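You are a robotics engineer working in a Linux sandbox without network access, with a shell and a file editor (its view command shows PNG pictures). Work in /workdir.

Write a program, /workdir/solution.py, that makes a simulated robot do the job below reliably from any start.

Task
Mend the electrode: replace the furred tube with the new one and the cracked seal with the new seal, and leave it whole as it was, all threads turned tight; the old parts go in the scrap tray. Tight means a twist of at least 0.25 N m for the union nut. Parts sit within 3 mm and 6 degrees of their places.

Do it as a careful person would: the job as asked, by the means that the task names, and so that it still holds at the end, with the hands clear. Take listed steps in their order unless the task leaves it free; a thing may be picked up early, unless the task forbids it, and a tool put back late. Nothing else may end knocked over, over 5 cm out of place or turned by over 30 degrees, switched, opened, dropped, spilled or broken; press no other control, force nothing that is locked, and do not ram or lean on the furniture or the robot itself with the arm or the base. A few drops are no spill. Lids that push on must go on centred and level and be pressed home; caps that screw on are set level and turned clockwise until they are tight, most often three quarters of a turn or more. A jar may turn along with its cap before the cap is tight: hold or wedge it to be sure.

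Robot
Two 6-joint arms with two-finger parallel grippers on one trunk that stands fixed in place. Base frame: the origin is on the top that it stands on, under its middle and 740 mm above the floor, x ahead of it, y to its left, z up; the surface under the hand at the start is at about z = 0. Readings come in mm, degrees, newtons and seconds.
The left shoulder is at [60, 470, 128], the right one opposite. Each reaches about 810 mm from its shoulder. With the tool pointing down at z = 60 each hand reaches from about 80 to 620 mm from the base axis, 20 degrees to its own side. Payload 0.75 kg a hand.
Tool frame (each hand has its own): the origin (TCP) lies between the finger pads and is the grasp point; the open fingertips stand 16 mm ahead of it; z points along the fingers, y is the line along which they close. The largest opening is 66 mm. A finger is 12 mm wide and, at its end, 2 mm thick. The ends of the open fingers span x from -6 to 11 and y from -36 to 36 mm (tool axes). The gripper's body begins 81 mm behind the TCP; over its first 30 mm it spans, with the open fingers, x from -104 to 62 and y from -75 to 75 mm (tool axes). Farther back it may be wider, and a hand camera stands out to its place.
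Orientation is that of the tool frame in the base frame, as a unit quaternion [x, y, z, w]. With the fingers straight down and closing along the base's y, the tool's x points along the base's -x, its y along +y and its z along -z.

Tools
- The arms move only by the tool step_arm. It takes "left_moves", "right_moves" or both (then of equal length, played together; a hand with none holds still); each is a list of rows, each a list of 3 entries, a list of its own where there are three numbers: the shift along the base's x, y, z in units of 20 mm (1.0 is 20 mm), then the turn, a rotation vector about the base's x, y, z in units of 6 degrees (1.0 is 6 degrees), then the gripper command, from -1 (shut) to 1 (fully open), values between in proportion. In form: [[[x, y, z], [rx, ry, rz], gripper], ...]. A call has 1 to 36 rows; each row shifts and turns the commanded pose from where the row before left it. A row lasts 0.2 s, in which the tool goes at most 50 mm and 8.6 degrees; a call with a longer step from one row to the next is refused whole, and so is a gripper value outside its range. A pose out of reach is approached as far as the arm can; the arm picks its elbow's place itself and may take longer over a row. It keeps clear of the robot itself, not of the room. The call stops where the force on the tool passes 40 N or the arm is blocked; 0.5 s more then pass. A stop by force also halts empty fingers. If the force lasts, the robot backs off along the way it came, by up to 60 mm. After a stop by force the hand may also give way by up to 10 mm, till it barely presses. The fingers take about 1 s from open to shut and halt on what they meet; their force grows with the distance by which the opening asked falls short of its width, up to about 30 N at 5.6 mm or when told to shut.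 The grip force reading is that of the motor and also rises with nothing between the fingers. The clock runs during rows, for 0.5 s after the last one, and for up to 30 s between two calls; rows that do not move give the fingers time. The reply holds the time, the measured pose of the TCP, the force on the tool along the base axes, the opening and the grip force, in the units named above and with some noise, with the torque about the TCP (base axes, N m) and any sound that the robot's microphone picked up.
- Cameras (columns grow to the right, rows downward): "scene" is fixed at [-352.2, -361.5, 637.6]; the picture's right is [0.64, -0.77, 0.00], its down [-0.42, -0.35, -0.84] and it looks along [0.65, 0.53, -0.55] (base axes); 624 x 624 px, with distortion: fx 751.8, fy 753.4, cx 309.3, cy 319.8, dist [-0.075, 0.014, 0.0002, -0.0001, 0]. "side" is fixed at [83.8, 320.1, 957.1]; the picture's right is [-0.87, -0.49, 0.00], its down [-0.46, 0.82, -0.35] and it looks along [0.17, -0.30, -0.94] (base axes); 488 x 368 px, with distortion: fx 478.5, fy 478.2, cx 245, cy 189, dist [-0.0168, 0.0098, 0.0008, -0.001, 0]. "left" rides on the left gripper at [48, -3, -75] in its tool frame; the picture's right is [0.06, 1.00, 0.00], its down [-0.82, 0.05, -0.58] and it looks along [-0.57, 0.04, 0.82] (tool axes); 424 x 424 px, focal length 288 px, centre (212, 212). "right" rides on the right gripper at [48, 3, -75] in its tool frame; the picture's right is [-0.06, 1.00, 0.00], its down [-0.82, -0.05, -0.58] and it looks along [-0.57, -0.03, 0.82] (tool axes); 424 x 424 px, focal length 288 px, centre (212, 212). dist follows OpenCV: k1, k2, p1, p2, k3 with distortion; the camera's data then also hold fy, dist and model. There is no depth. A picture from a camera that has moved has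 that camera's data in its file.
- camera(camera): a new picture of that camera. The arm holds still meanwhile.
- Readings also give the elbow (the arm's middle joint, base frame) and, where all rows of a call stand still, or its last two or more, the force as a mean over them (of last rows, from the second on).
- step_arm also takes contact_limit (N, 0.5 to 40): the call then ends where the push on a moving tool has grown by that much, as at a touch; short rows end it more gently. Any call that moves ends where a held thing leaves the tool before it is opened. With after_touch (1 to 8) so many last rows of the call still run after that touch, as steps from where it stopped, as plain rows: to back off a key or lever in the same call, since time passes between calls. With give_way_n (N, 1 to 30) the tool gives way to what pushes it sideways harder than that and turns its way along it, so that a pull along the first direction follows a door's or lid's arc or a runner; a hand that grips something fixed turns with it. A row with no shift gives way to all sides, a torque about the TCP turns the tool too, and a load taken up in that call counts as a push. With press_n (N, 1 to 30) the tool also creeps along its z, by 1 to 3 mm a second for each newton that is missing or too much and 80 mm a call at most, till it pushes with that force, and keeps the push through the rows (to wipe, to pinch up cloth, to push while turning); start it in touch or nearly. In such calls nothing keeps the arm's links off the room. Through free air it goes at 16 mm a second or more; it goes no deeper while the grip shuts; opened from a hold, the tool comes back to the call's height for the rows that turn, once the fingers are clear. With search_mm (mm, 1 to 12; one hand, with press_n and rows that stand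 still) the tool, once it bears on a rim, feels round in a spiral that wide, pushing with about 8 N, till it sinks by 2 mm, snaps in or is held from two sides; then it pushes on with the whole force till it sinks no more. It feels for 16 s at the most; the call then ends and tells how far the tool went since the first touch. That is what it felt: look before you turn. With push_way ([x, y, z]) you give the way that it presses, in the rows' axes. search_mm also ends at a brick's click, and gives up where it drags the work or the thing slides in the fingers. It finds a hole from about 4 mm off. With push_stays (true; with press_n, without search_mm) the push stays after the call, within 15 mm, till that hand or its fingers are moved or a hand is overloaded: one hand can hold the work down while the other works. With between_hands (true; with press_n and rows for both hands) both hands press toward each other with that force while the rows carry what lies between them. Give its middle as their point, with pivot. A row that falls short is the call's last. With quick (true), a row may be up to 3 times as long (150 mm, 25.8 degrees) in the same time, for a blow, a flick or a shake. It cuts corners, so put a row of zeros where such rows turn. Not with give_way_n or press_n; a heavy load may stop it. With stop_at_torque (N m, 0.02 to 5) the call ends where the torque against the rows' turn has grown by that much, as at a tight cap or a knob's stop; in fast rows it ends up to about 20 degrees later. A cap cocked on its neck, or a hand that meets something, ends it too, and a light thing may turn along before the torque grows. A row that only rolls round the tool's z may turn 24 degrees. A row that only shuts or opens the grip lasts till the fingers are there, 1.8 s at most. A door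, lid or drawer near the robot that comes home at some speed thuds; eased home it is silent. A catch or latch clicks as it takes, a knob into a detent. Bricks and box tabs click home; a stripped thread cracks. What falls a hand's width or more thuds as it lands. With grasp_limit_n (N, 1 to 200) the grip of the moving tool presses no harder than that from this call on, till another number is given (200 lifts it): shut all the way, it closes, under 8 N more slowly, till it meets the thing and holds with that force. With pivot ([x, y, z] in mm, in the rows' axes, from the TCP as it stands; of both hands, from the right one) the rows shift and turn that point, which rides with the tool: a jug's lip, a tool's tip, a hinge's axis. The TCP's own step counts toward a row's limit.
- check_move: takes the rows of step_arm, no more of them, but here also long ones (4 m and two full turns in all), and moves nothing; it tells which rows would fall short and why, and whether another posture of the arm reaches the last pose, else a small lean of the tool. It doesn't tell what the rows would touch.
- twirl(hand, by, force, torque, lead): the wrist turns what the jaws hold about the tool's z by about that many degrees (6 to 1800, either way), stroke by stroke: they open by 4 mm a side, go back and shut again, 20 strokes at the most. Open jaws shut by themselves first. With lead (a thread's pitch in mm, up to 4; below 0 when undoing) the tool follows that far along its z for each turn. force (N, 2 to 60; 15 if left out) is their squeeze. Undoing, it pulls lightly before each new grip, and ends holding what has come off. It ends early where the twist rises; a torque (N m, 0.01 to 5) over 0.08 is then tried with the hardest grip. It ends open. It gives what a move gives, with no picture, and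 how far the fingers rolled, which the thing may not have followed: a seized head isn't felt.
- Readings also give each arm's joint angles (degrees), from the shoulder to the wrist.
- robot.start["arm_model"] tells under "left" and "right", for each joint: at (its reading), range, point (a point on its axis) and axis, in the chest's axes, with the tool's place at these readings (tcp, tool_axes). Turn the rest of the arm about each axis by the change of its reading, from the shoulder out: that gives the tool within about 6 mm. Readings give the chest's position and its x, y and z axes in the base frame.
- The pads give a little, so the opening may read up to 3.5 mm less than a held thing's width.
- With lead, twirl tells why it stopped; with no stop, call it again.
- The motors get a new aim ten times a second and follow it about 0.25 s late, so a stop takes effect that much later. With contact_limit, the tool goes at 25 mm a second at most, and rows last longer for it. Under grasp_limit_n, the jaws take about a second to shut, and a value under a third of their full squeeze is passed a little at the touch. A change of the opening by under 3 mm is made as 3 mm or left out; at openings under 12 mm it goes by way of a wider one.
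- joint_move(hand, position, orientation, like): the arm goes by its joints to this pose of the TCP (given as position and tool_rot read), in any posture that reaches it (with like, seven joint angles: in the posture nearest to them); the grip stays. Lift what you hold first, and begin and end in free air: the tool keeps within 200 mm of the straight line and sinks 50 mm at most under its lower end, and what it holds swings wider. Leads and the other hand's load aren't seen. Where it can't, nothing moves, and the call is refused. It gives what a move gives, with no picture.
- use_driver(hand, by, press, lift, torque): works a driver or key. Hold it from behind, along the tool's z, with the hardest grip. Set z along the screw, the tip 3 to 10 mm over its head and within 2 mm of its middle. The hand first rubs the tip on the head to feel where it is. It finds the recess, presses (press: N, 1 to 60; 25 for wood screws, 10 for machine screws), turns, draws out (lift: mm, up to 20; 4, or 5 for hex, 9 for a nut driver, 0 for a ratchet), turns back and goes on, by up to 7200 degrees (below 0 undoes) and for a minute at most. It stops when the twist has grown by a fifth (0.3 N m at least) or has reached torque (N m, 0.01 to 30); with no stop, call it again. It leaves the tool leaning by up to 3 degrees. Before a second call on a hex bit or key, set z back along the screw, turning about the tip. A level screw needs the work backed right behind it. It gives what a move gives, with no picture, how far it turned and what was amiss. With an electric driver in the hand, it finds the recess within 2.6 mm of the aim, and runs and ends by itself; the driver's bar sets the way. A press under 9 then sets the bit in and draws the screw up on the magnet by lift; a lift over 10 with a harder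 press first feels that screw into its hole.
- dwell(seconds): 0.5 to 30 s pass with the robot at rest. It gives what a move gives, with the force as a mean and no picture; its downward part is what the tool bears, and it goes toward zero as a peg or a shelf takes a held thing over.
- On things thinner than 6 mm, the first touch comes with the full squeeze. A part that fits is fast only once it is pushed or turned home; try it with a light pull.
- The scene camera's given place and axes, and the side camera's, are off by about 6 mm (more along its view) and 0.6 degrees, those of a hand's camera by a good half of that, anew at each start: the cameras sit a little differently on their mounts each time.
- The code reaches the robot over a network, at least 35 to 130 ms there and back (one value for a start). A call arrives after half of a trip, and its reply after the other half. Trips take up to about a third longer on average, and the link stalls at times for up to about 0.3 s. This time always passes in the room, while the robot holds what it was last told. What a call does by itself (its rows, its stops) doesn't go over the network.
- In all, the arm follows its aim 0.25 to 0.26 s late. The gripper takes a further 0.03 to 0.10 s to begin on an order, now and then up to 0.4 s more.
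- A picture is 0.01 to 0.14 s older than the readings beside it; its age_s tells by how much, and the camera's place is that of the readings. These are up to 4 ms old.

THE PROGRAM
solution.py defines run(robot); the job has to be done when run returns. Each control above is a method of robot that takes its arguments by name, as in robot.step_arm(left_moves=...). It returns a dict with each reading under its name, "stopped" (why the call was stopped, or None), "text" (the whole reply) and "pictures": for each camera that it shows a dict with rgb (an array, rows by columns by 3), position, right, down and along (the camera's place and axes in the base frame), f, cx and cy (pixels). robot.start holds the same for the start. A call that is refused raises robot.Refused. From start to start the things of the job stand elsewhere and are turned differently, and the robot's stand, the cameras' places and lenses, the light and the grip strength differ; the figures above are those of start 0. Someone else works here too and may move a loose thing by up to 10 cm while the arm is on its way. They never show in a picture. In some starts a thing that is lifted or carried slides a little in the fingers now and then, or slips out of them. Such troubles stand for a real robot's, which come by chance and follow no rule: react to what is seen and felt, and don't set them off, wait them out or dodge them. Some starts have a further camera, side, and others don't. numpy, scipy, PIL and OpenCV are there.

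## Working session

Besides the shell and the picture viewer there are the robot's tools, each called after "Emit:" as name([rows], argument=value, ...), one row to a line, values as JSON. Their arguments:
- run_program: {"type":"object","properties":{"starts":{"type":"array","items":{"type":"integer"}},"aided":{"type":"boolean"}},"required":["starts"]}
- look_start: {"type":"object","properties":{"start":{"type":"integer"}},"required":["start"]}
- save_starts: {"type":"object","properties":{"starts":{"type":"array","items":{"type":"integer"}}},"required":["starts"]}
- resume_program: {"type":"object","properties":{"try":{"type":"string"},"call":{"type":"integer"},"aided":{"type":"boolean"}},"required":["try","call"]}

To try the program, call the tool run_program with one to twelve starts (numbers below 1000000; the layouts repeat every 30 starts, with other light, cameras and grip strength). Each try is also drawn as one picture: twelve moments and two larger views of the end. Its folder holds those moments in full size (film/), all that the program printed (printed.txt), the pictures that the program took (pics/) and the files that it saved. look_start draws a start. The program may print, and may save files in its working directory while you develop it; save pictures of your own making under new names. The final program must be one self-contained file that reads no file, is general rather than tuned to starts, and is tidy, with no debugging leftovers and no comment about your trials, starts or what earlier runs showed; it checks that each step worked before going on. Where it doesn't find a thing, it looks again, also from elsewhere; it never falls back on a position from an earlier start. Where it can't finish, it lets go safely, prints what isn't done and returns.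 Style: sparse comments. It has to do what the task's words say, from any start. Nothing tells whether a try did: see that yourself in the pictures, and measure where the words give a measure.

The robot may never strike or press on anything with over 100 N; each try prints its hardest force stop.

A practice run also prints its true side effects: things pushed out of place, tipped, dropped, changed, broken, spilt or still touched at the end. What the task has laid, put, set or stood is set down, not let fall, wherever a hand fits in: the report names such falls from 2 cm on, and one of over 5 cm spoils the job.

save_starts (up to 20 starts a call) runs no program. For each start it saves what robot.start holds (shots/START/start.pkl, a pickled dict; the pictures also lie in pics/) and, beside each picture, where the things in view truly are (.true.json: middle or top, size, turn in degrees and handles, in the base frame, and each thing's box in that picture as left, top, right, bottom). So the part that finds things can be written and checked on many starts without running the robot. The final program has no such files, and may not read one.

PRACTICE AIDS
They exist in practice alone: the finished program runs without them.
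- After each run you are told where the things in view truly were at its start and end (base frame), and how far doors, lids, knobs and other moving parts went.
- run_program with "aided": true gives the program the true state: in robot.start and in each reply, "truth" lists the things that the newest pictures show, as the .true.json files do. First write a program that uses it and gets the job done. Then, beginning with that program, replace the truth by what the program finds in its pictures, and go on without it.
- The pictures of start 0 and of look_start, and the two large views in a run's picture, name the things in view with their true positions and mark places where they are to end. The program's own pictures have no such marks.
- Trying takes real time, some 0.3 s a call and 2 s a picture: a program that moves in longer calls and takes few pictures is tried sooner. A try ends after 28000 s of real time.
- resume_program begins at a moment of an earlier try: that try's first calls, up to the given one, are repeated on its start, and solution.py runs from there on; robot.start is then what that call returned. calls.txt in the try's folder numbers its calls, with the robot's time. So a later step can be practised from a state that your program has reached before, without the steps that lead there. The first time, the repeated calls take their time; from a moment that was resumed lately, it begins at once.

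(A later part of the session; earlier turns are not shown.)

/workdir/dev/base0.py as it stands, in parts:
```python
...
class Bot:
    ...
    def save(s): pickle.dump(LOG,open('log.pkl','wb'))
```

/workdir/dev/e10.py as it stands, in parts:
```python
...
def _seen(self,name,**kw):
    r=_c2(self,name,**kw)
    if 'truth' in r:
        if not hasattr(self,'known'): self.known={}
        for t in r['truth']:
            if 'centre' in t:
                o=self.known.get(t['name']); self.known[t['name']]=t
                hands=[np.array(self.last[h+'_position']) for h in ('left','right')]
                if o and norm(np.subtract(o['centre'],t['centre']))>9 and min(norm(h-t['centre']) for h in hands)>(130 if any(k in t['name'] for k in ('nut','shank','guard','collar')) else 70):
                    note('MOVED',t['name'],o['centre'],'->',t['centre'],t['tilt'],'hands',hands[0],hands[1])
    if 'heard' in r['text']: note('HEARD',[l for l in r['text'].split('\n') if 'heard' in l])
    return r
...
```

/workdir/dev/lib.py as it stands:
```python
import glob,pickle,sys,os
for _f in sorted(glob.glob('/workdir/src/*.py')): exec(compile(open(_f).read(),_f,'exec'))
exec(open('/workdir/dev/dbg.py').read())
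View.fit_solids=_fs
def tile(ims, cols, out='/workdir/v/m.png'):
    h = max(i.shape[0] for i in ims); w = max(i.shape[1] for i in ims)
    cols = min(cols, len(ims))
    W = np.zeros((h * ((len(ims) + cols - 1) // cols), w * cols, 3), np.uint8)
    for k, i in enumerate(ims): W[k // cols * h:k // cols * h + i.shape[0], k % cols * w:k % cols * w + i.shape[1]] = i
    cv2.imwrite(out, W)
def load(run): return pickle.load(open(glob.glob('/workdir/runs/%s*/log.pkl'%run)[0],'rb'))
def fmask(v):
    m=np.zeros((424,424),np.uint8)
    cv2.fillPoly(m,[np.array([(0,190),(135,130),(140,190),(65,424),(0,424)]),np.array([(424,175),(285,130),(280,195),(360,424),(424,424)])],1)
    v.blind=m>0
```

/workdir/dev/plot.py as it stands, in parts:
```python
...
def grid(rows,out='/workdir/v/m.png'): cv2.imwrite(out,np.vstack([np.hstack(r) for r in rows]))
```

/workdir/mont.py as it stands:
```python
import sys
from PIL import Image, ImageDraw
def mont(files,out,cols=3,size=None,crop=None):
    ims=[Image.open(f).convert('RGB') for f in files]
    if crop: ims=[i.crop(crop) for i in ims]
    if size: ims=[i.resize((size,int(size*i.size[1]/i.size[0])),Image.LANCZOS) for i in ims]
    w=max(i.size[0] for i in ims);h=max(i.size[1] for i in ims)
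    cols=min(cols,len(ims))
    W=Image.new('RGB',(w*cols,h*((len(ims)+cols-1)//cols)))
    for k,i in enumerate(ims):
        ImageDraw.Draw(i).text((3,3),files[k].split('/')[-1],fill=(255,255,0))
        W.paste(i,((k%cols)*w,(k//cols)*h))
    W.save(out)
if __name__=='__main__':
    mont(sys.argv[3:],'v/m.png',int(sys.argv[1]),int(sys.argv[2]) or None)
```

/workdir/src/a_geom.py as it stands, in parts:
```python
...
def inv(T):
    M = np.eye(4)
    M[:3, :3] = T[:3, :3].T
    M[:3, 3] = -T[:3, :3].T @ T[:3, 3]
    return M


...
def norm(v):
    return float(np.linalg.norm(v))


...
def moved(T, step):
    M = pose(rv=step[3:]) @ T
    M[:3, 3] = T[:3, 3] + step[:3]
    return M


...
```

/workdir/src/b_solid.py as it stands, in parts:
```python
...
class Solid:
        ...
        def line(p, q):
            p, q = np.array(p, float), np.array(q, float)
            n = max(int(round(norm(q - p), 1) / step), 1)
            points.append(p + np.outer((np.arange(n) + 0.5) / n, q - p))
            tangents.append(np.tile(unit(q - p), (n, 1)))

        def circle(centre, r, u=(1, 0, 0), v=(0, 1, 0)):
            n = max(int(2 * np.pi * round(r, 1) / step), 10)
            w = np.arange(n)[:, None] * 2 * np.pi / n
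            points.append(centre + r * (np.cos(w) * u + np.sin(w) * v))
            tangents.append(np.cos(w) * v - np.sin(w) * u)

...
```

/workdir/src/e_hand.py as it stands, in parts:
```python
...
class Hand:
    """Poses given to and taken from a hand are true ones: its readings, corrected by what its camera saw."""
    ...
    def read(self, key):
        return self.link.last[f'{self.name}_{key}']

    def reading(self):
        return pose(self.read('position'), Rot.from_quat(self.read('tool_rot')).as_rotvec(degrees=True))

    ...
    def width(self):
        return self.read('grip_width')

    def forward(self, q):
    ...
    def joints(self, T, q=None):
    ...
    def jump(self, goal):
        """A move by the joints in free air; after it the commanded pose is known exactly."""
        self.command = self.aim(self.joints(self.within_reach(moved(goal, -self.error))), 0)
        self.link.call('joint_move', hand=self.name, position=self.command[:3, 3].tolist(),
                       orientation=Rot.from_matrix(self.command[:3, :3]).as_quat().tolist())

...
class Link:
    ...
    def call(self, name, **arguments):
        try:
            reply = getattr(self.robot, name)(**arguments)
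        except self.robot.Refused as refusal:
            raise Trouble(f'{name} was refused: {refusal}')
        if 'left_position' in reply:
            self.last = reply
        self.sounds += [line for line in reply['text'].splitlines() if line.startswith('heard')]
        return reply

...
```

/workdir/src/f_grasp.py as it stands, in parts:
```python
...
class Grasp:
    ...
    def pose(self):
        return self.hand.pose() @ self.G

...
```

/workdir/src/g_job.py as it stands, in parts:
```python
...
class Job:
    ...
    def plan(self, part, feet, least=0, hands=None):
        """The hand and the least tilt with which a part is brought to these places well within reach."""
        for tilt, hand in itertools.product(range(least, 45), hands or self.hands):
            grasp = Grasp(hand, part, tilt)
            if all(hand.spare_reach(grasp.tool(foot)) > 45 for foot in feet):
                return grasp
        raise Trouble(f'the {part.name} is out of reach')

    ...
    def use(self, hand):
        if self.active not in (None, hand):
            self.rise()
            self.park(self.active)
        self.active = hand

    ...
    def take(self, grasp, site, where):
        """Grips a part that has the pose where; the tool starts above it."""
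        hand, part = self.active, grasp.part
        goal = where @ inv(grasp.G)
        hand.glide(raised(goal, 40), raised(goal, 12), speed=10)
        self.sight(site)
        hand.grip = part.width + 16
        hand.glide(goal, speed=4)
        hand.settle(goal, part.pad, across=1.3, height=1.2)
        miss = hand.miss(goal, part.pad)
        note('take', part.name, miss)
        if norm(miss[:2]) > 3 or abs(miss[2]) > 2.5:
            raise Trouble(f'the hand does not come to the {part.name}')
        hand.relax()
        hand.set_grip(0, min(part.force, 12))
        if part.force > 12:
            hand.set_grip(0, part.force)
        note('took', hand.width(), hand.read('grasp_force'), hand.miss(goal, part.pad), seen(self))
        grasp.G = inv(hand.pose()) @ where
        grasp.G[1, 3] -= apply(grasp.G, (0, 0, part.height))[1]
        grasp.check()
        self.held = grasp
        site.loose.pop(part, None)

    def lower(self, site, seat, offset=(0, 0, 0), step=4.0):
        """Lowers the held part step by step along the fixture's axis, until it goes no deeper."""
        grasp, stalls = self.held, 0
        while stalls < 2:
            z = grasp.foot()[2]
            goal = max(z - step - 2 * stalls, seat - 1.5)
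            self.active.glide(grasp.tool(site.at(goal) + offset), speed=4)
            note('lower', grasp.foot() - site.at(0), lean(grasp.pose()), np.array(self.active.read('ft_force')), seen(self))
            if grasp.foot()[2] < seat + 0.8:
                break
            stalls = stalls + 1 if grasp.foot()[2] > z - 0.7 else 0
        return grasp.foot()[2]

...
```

```bash
cd /workdir; d=runs/022_start1; e=runs/022_start10; f=runs/022_start2; ls $e/fit_02* | head -30 | tr '\n' ' '; python mont.py 3 620 $(ls $d/fit_0126* | head -1) $(ls $d/pics/*scene.png | tail -1) $(ls $f/fit_0188* | tail -1) $(ls $f/fit_019* | tail -1)  $(ls $e/fit_02* | sed -n '8p;14p')
```

```text
runs/022_start10/fit_0210_129.jpg runs/022_start10/fit_0210_130.jpg runs/022_start10/fit_0222_131.jpg runs/022_start10/fit_0222_132.jpg runs/022_start10/fit_0222_133.jpg runs/022_start10/fit_0222_134.jpg runs/022_start10/fit_0222_135.jpg runs/022_start10/fit_0222_136.jpg runs/022_start10/fit_0222_137.jpg runs/022_start10/fit_0222_138.jpg runs/022_start10/fit_0226_139.jpg runs/022_start10/fit_0226_140.jpg runs/022_start10/fit_0233_141.jpg runs/022_start10/fit_0233_142.jpg runs/022_start10/fit_0235_143.jpg runs/022_start10/fit_0235_144.jpg runs/022_start10/fit_0238_145.jpg runs/022_start10/fit_0238_146.jpg runs/022_start10/fit_0243_147.jpg runs/022_start10/fit_0243_148.jpg runs/022_start10/fit_0249_149.jpg runs/022_start10/fit_0249_150.jpg runs/022_start10/fit_0254_151.jpg runs/022_start10/fit_0254_152.jpg runs/022_start10/fit_0257_153.jpg runs/022_start10/fit_0257_154.jpg runs/022_start10/fit_0262_155.jpg runs/022_start10/fit_0262_156.jpg runs/022_start10/fit_0267_157.jpg runs/022_start10/fit_0267_158.jpg 
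```

View /workdir/v/m.png

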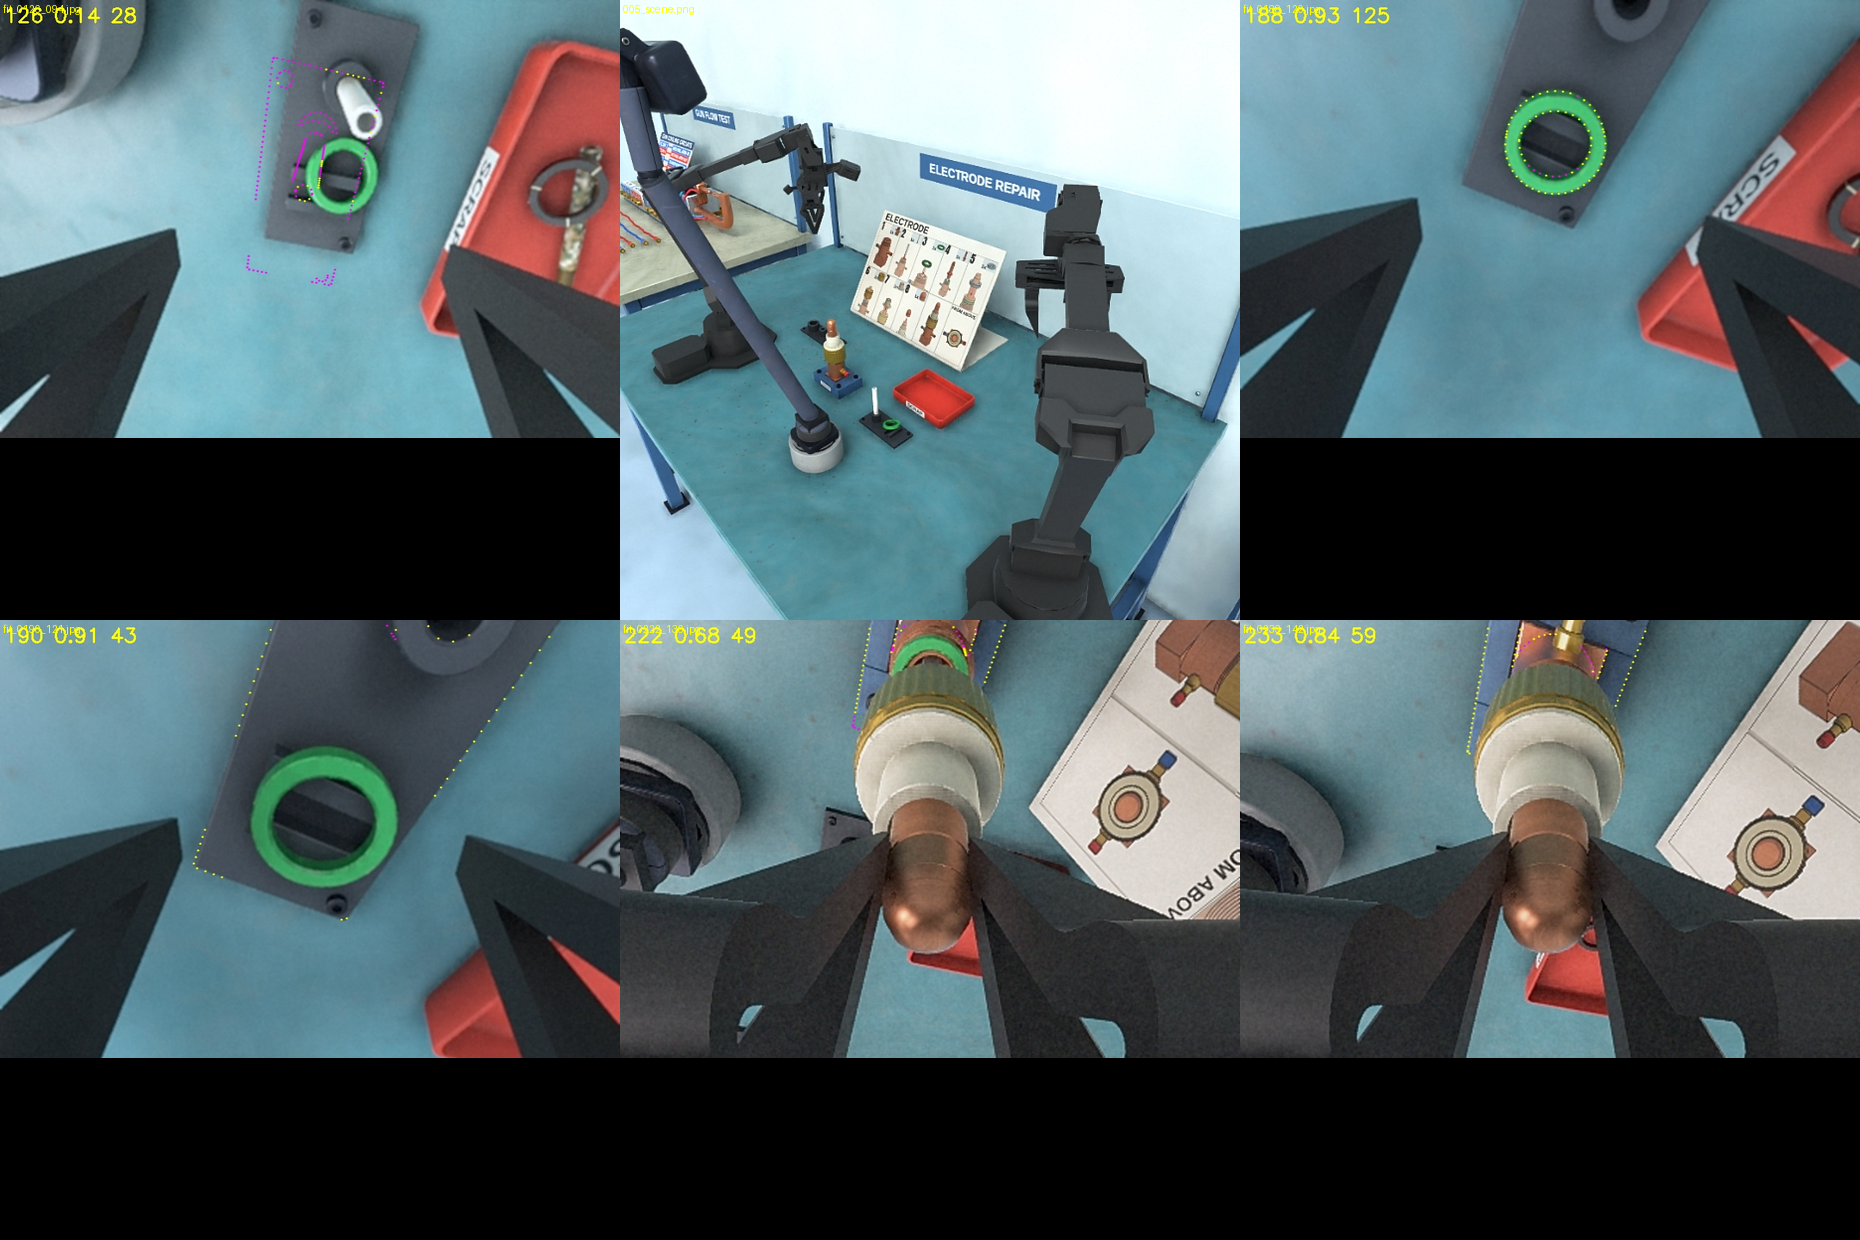

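```bash
cd /workdir/dev; cat > k1.py <<'E'
from lib import *
import matplotlib; matplotlib.use('Agg'); import matplotlib.pyplot as plt
np.set_printoptions(precision=3,suppress=True,linewidth=250)
D=[]
for run in glob.glob('/workdir/runs/022_*'):
  log=pickle.load(open(run+'/log.pkl','rb'))
  for name in ('left','right'):
    class RB: start=log[0][2]
    link=Link(RB); L=Hand(link,name); cmd=L.reading()
    for i,(n,kw,r) in enumerate(log[1:],1):
        if 'left_position' in r: link.last=r
        for row in kw.get(name+'_moves',[]): cmd=moved(cmd,np.r_[np.array(row[0])*20,np.array(row[1])*6])
        if n=='joint_move' and kw['hand']==name: cmd=pose(kw['position'],Rot.from_quat(kw['orientation']).as_rotvec(degrees=True))
        if r.get('stopped') or 'out of reach' in r['text']: cmd=L.reading(); continue
        if name+'_moves' in kw:
            q=L.joints(L.reading()); e=L.joints(cmd)-q; T,J=L.forward(q)
            tau=J[:3].T@np.array(L.read('ft_force'))*57.3/1000+J[3:].T@np.array(L.read('torque'))
            sh=L.shoulder; _,_=0,0
            D.append(np.r_[e,tau,q,L.width(),int(run.split('start')[1]),name=='left',norm((T[:3,3]-sh)[:2]),L.read('grasp_force')])
D=np.array(D); np.save('k1.npy',D)
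fig,ax=plt.subplots(2,3,figsize=(18,11))
for j in range(6):
    a=ax.flat[j]; s=a.scatter(D[:,j],D[:,6+j],c=D[:,21],s=6,cmap='jet'); a.set_title('J%d'%(j+1)); a.grid()
    a.set_xlim(np.percentile(D[:,j],[0.5,99.5]))
plt.colorbar(s); plt.tight_layout(); plt.savefig('/workdir/v/m.png',dpi=80)
E
python k1.py
```

```text
Traceback (most recent call last):
  File "/workdir/dev/k1.py", line 2, in <module>
    import matplotlib; matplotlib.use('Agg'); import matplotlib.pyplot as plt
    ^^^^^^^^^^^^^^^^^
ModuleNotFoundError: No module named 'matplotlib'
```

View /workdir/v/m.png

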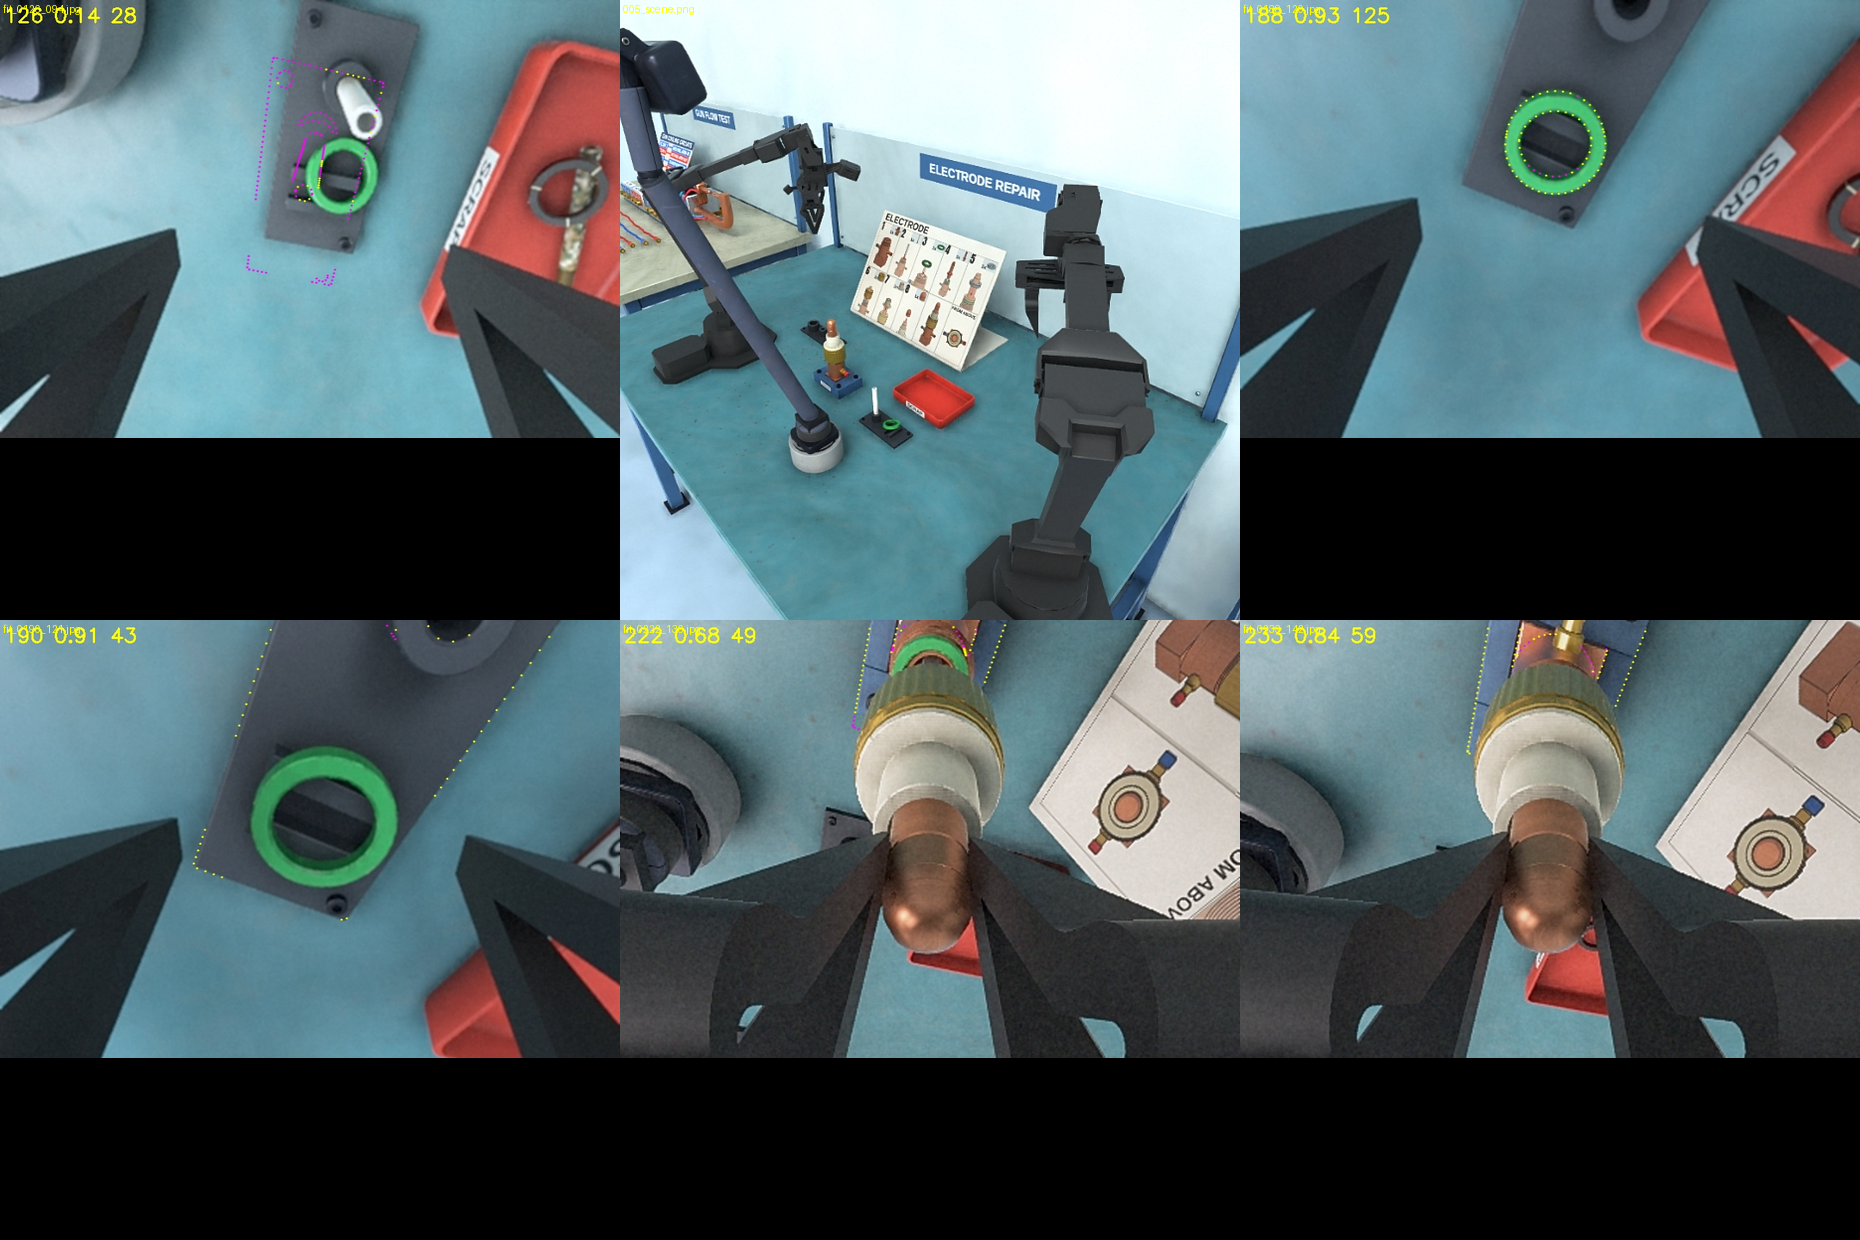

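```bash
cd /workdir/dev; cat >> lib.py <<'E'
def scatter(x,y,c=None,title='',size=(480,400)):
    im=np.full((size[1],size[0],3),255,np.uint8)
    (x0,x1),(y0,y1)=np.percentile(x,[0.5,99.5]),np.percentile(y,[0.5,99.5])
    c=np.zeros(len(x)) if c is None else (c-c.min())/(np.ptp(c)+1e-9)
    col=cv2.applyColorMap((c*255).astype(np.uint8)[:,None],cv2.COLORMAP_JET)[:,0]
    px=lambda a,b:(int(30+(a-x0)/(x1-x0)*(size[0]-40)),int(size[1]-25-(b-y0)/(y1-y0)*(size[1]-50)))
    cv2.line(im,px(0,y0),px(0,y1),(0,0,0)); cv2.line(im,px(x0,0),px(x1,0),(0,0,0))
    for a,b,k in zip(x,y,col): cv2.circle(im,px(a,b),1,k.tolist(),-1)
    cv2.putText(im,'%s x %.2f..%.2f y %.2f..%.2f'%(title,x0,x1,y0,y1),(5,15),0,0.5,(0,0,0))
    return im
E
sed -i '/matplotlib/d; /^fig,ax/,$d' k1.py; echo "tile([scatter(D[:,j],D[:,6+j],D[:,21],'J%d'%(j+1)) for j in range(6)],3)" >> k1.py; python k1.py
```

```text
(no output)
```

View /workdir/v/m.png

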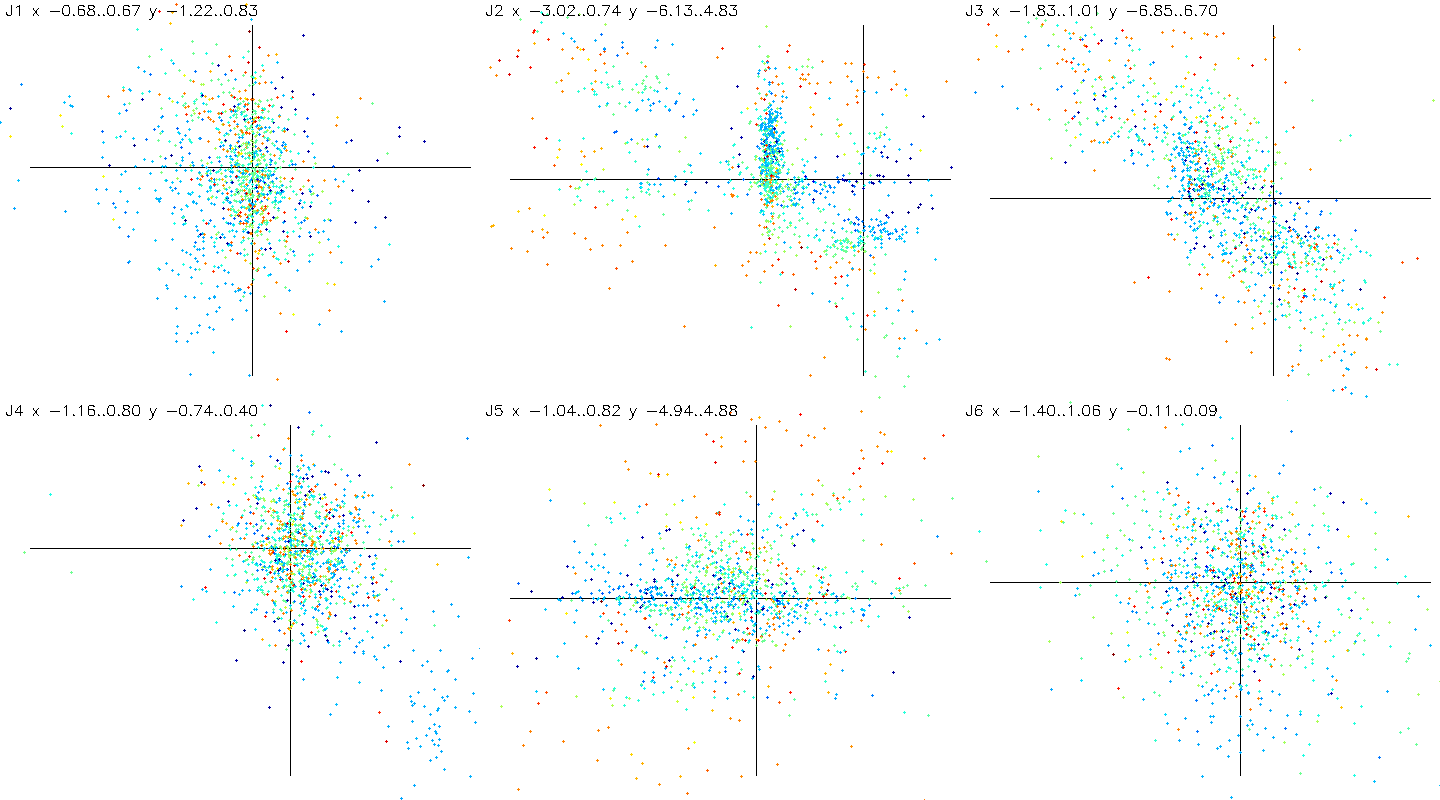

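```bash
cd /workdir/dev; cat > k2.py <<'E'
from lib import *
np.set_printoptions(precision=2,suppress=True,linewidth=250)
ims=[]
for run in sorted(glob.glob('/workdir/runs/022_*')):
  log=pickle.load(open(run+'/log.pkl','rb'))
  for name in ('left',):
    class RB: start=log[0][2]
    link=Link(RB); L=Hand(link,name); cmd=L.reading(); R=[]
    for i,(n,kw,r) in enumerate(log[1:],1):
        if 'left_position' in r: link.last=r
        for row in kw.get(name+'_moves',[]): cmd=moved(cmd,np.r_[np.array(row[0])*20,np.array(row[1])*6])
        if n=='joint_move' and kw['hand']==name: cmd=pose(kw['position'],Rot.from_quat(kw['orientation']).as_rotvec(degrees=True))
        if r.get('stopped') or 'out of reach' in r['text']: cmd=L.reading(); continue
        if name+'_moves' in kw and not 17<L.width()<21:
            q=L.joints(L.reading()); e=L.joints(cmd,q)-q; T,J=L.forward(q)
            R.append((e,J*np.r_[[57.3/1000]*3,1,1,1][:,None],np.array(L.read('ft_force')),np.array(L.read('torque')),q))
    for mode in ('pinv','three','full'):
        A=[];y=[]
        for e,J,F,M,q in R:
            P={'pinv':lambda:np.linalg.pinv(J[:3].T),'three':lambda:np.c_[np.linalg.inv(J[:3,:3].T),np.zeros((3,3))],'full':lambda:np.linalg.inv(J.T)[:3]}[mode]()
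            lev2,lev3=J[2,1],J[2,2]
            A.append(np.c_[P*e,P[:,1],P[:,2],P[:,1]*lev2,P[:,2]*lev3]); y.append(F)
        A=np.vstack(A); y=np.concatenate(y); x=np.linalg.lstsq(A,y,rcond=None)[0]
        print(run[-8:],mode,len(R),x,'rms',np.std(y).round(2),np.std(A@x-y).round(2))
E
python k2.py
```

```text
2_start1 pinv 82 [   -1.51    -1.87    -5.58    -1.43    -1.5  -1044.89     0.59     1.53     5.61    11.64] rms 4.56 2.83
2_start1 three 82 [-0.61 -1.44 -1.87 -0.    0.   -0.    0.48  1.43  4.54  7.11] rms 4.56 3.14
2_start1 full 82 [-0.72 -1.45 -0.95  0.71  0.28  0.15  0.49  0.85  4.55  4.21] rms 4.56 3.15
_start10 pinv 145 [   0.66   -1.57   -5.82   -0.88   -1.68 1844.44    1.54    1.48    5.99   13.11] rms 5.46 3.64
_start10 three 145 [ 0.13 -1.15 -2.19  0.    0.    0.    0.52  1.24  3.46  7.41] rms 5.46 4.0
_start10 full 145 [-0.02 -1.28 -1.53  0.06  0.88  0.14  0.18 -0.53  3.05  1.29] rms 5.46 3.76
_start13 pinv 96 [   0.14   -1.96   -6.14    0.21   -4.37 -650.92    1.92   12.1     7.64   43.25] rms 4.12 2.78
_start13 three 96 [-0.05 -1.23 -1.52 -0.    0.    0.    0.1   5.67  2.5  18.12] rms 4.12 3.18
_start13 full 96 [ 0.15 -1.02 -1.55 -0.81  1.01 -0.02  0.41  2.92  4.42 11.08] rms 4.12 3.07
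2_start2 pinv 136 [  -1.86   -2.34   -9.04   -0.78   -4.53 -419.15    1.97    0.8     9.26    9.84] rms 5.47 3.16
2_start2 three 136 [-1.39 -1.92 -2.9  -0.   -0.   -0.    1.32  0.26  7.59  2.97] rms 5.47 3.68
2_start2 full 136 [-1.09 -1.34 -2.01  0.24  1.07 -0.1   0.85 -0.89  5.87 -0.44] rms 5.47 3.56
2_start5 pinv 203 [ -1.03  -2.17  -7.92  -1.66  -4.55 105.39   2.57   3.63  11.44  17.61] rms 5.83 3.66
2_start5 three 203 [-0.31 -1.65 -2.97 -0.    0.    0.    3.1   1.48 12.16  6.56] rms 5.83 3.95
2_start5 full 203 [-0.46 -1.48 -2.26  1.86  1.12 -0.18  3.13  0.15 12.17  2.51] rms 5.83 3.39
2_start8 pinv 178 [   -1.59    -2.11    -8.9     -0.87    -4.87 -1887.77     1.92     9.66     8.63    40.63] rms 5.94 3.53
2_start8 three 178 [-1.02 -1.79 -2.87 -0.    0.    0.    0.39  5.43  4.28 20.03] rms 5.94 4.11
2_start8 full 178 [-0.85 -1.33 -2.23 -0.11  1.27  0.01 -0.11  3.39  3.04 13.92] rms 5.94 3.83
```

```bash
cd /workdir; cat > solution.py <<'E'
import numpy as np
def show(r,tag):
    print(tag,r['clock'],r['left_position'],r['left_ft_force'],r['left_grip_width'],[(t['name'][-5:],t['centre'],t['tilt']) for t in r.get('truth',[]) if 'centre' in t and any(k in t['name'] for k in ('shank','tip','holder'))],[l for l in r['text'].split('\n') if not l.startswith(('left','right','chest','clock'))])
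def run(robot):
    show(robot.start,'start')
    still=[[[0,0,0],[0,0,0],-1]]*3
    r=robot.step_arm(left_moves=still,press_n=8,search_mm=5,push_way=[0,0,-1]); show(r,'search')
    r=robot.step_arm(left_moves=still); show(r,'after')
E
```

```text
(no output)
```

Emit:
resume_program(try="022_start10", call=239, aided=true)

```text
start 10: the program ran to its end; ended at 323 s after 2 calls; force stops 0; side effects: el shank is still touched; el guard is still touched; el tip is still touched; picture: runs/023_start10/film.png
truly, at the start (base frame, mm): new tube middle [140.0, -12.0, 49.0], turned -90.0 degrees; new seal middle [140.0, -62.0, 17.0], turned -90.0 degrees; electrode shank middle [160.0, 150.0, 113.0], turned -90.0 degrees; spatter guard middle [160.0, 150.0, 122.0], turned -90.0 degrees; union nut middle [160.0, 150.0, 91.0], turned -90.0 degrees; electrode tip middle [160.0, 150.0, 162.0], turned -90.0 degrees; scrap tray top [270.0, -50.0, 4.0], turned -90.0 degrees; leaflet middle [375.0, 268.0, 133.0], turned -94.0 degrees; electrode holder middle [160.0, 150.0, 43.0], turned -90.0 degrees
truly, at the end (base frame, mm): new tube middle [160.0, 149.0, 83.0], turned -86.0 degrees; new seal middle [160.0, 149.0, 85.0], turned -89.0 degrees; electrode shank middle [159.0, 147.0, 114.0], turned -87.0 degrees; spatter guard middle [159.0, 147.0, 129.0], turned 60.0 degrees; union nut middle [160.0, 148.0, 98.0], turned 60.0 degrees; electrode tip middle [158.0, 146.0, 163.0], turned -87.0 degrees; cracked seal middle [259.0, -35.0, 7.0], turned -85.0 degrees; scrap tray top [273.0, -52.0, 4.0], turned -90.0 degrees; electrode holder middle [160.0, 149.0, 43.0], turned -90.0 degrees; leaflet middle [375.0, 268.0, 133.0], turned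 -94.0 degrees; scrap tray middle [273.0, -52.0, 13.0], turned -90.0 degrees
start 310.1 [152.4, 147.7, 181.4] [4.4, -11.1, 2.8] 19.4 [('shank', [156.0, 151.0, 132.0], 2), ('e tip', [154.0, 151.0, 181.0], 2), ('older', [160.0, 150.0, 43.0], 0)] []
search 322.1 [155.8, 142.8, 161.6] [1.9, -2.7, 4.7] 19.4 [('shank', [159.0, 147.0, 114.0], 3), ('e tip', [158.0, 146.0, 163.0], 3), ('older', [160.0, 149.0, 43.0], 1)] ['the left tool went since the first touch: [3.7, -4.7, -20.0]', 'stopped in row 3 (left hand): it sank and bears again, or is held from two sides; the commanded pose is now the measured one']
after 323.3 [155.8, 142.9, 161.6] [2.3, -2.0, 4.3] 19.4 [('shank', [159.0, 147.0, 114.0], 3), ('e tip', [158.0, 146.0, 163.0], 3), ('older', [160.0, 149.0, 43.0], 1)] []
```

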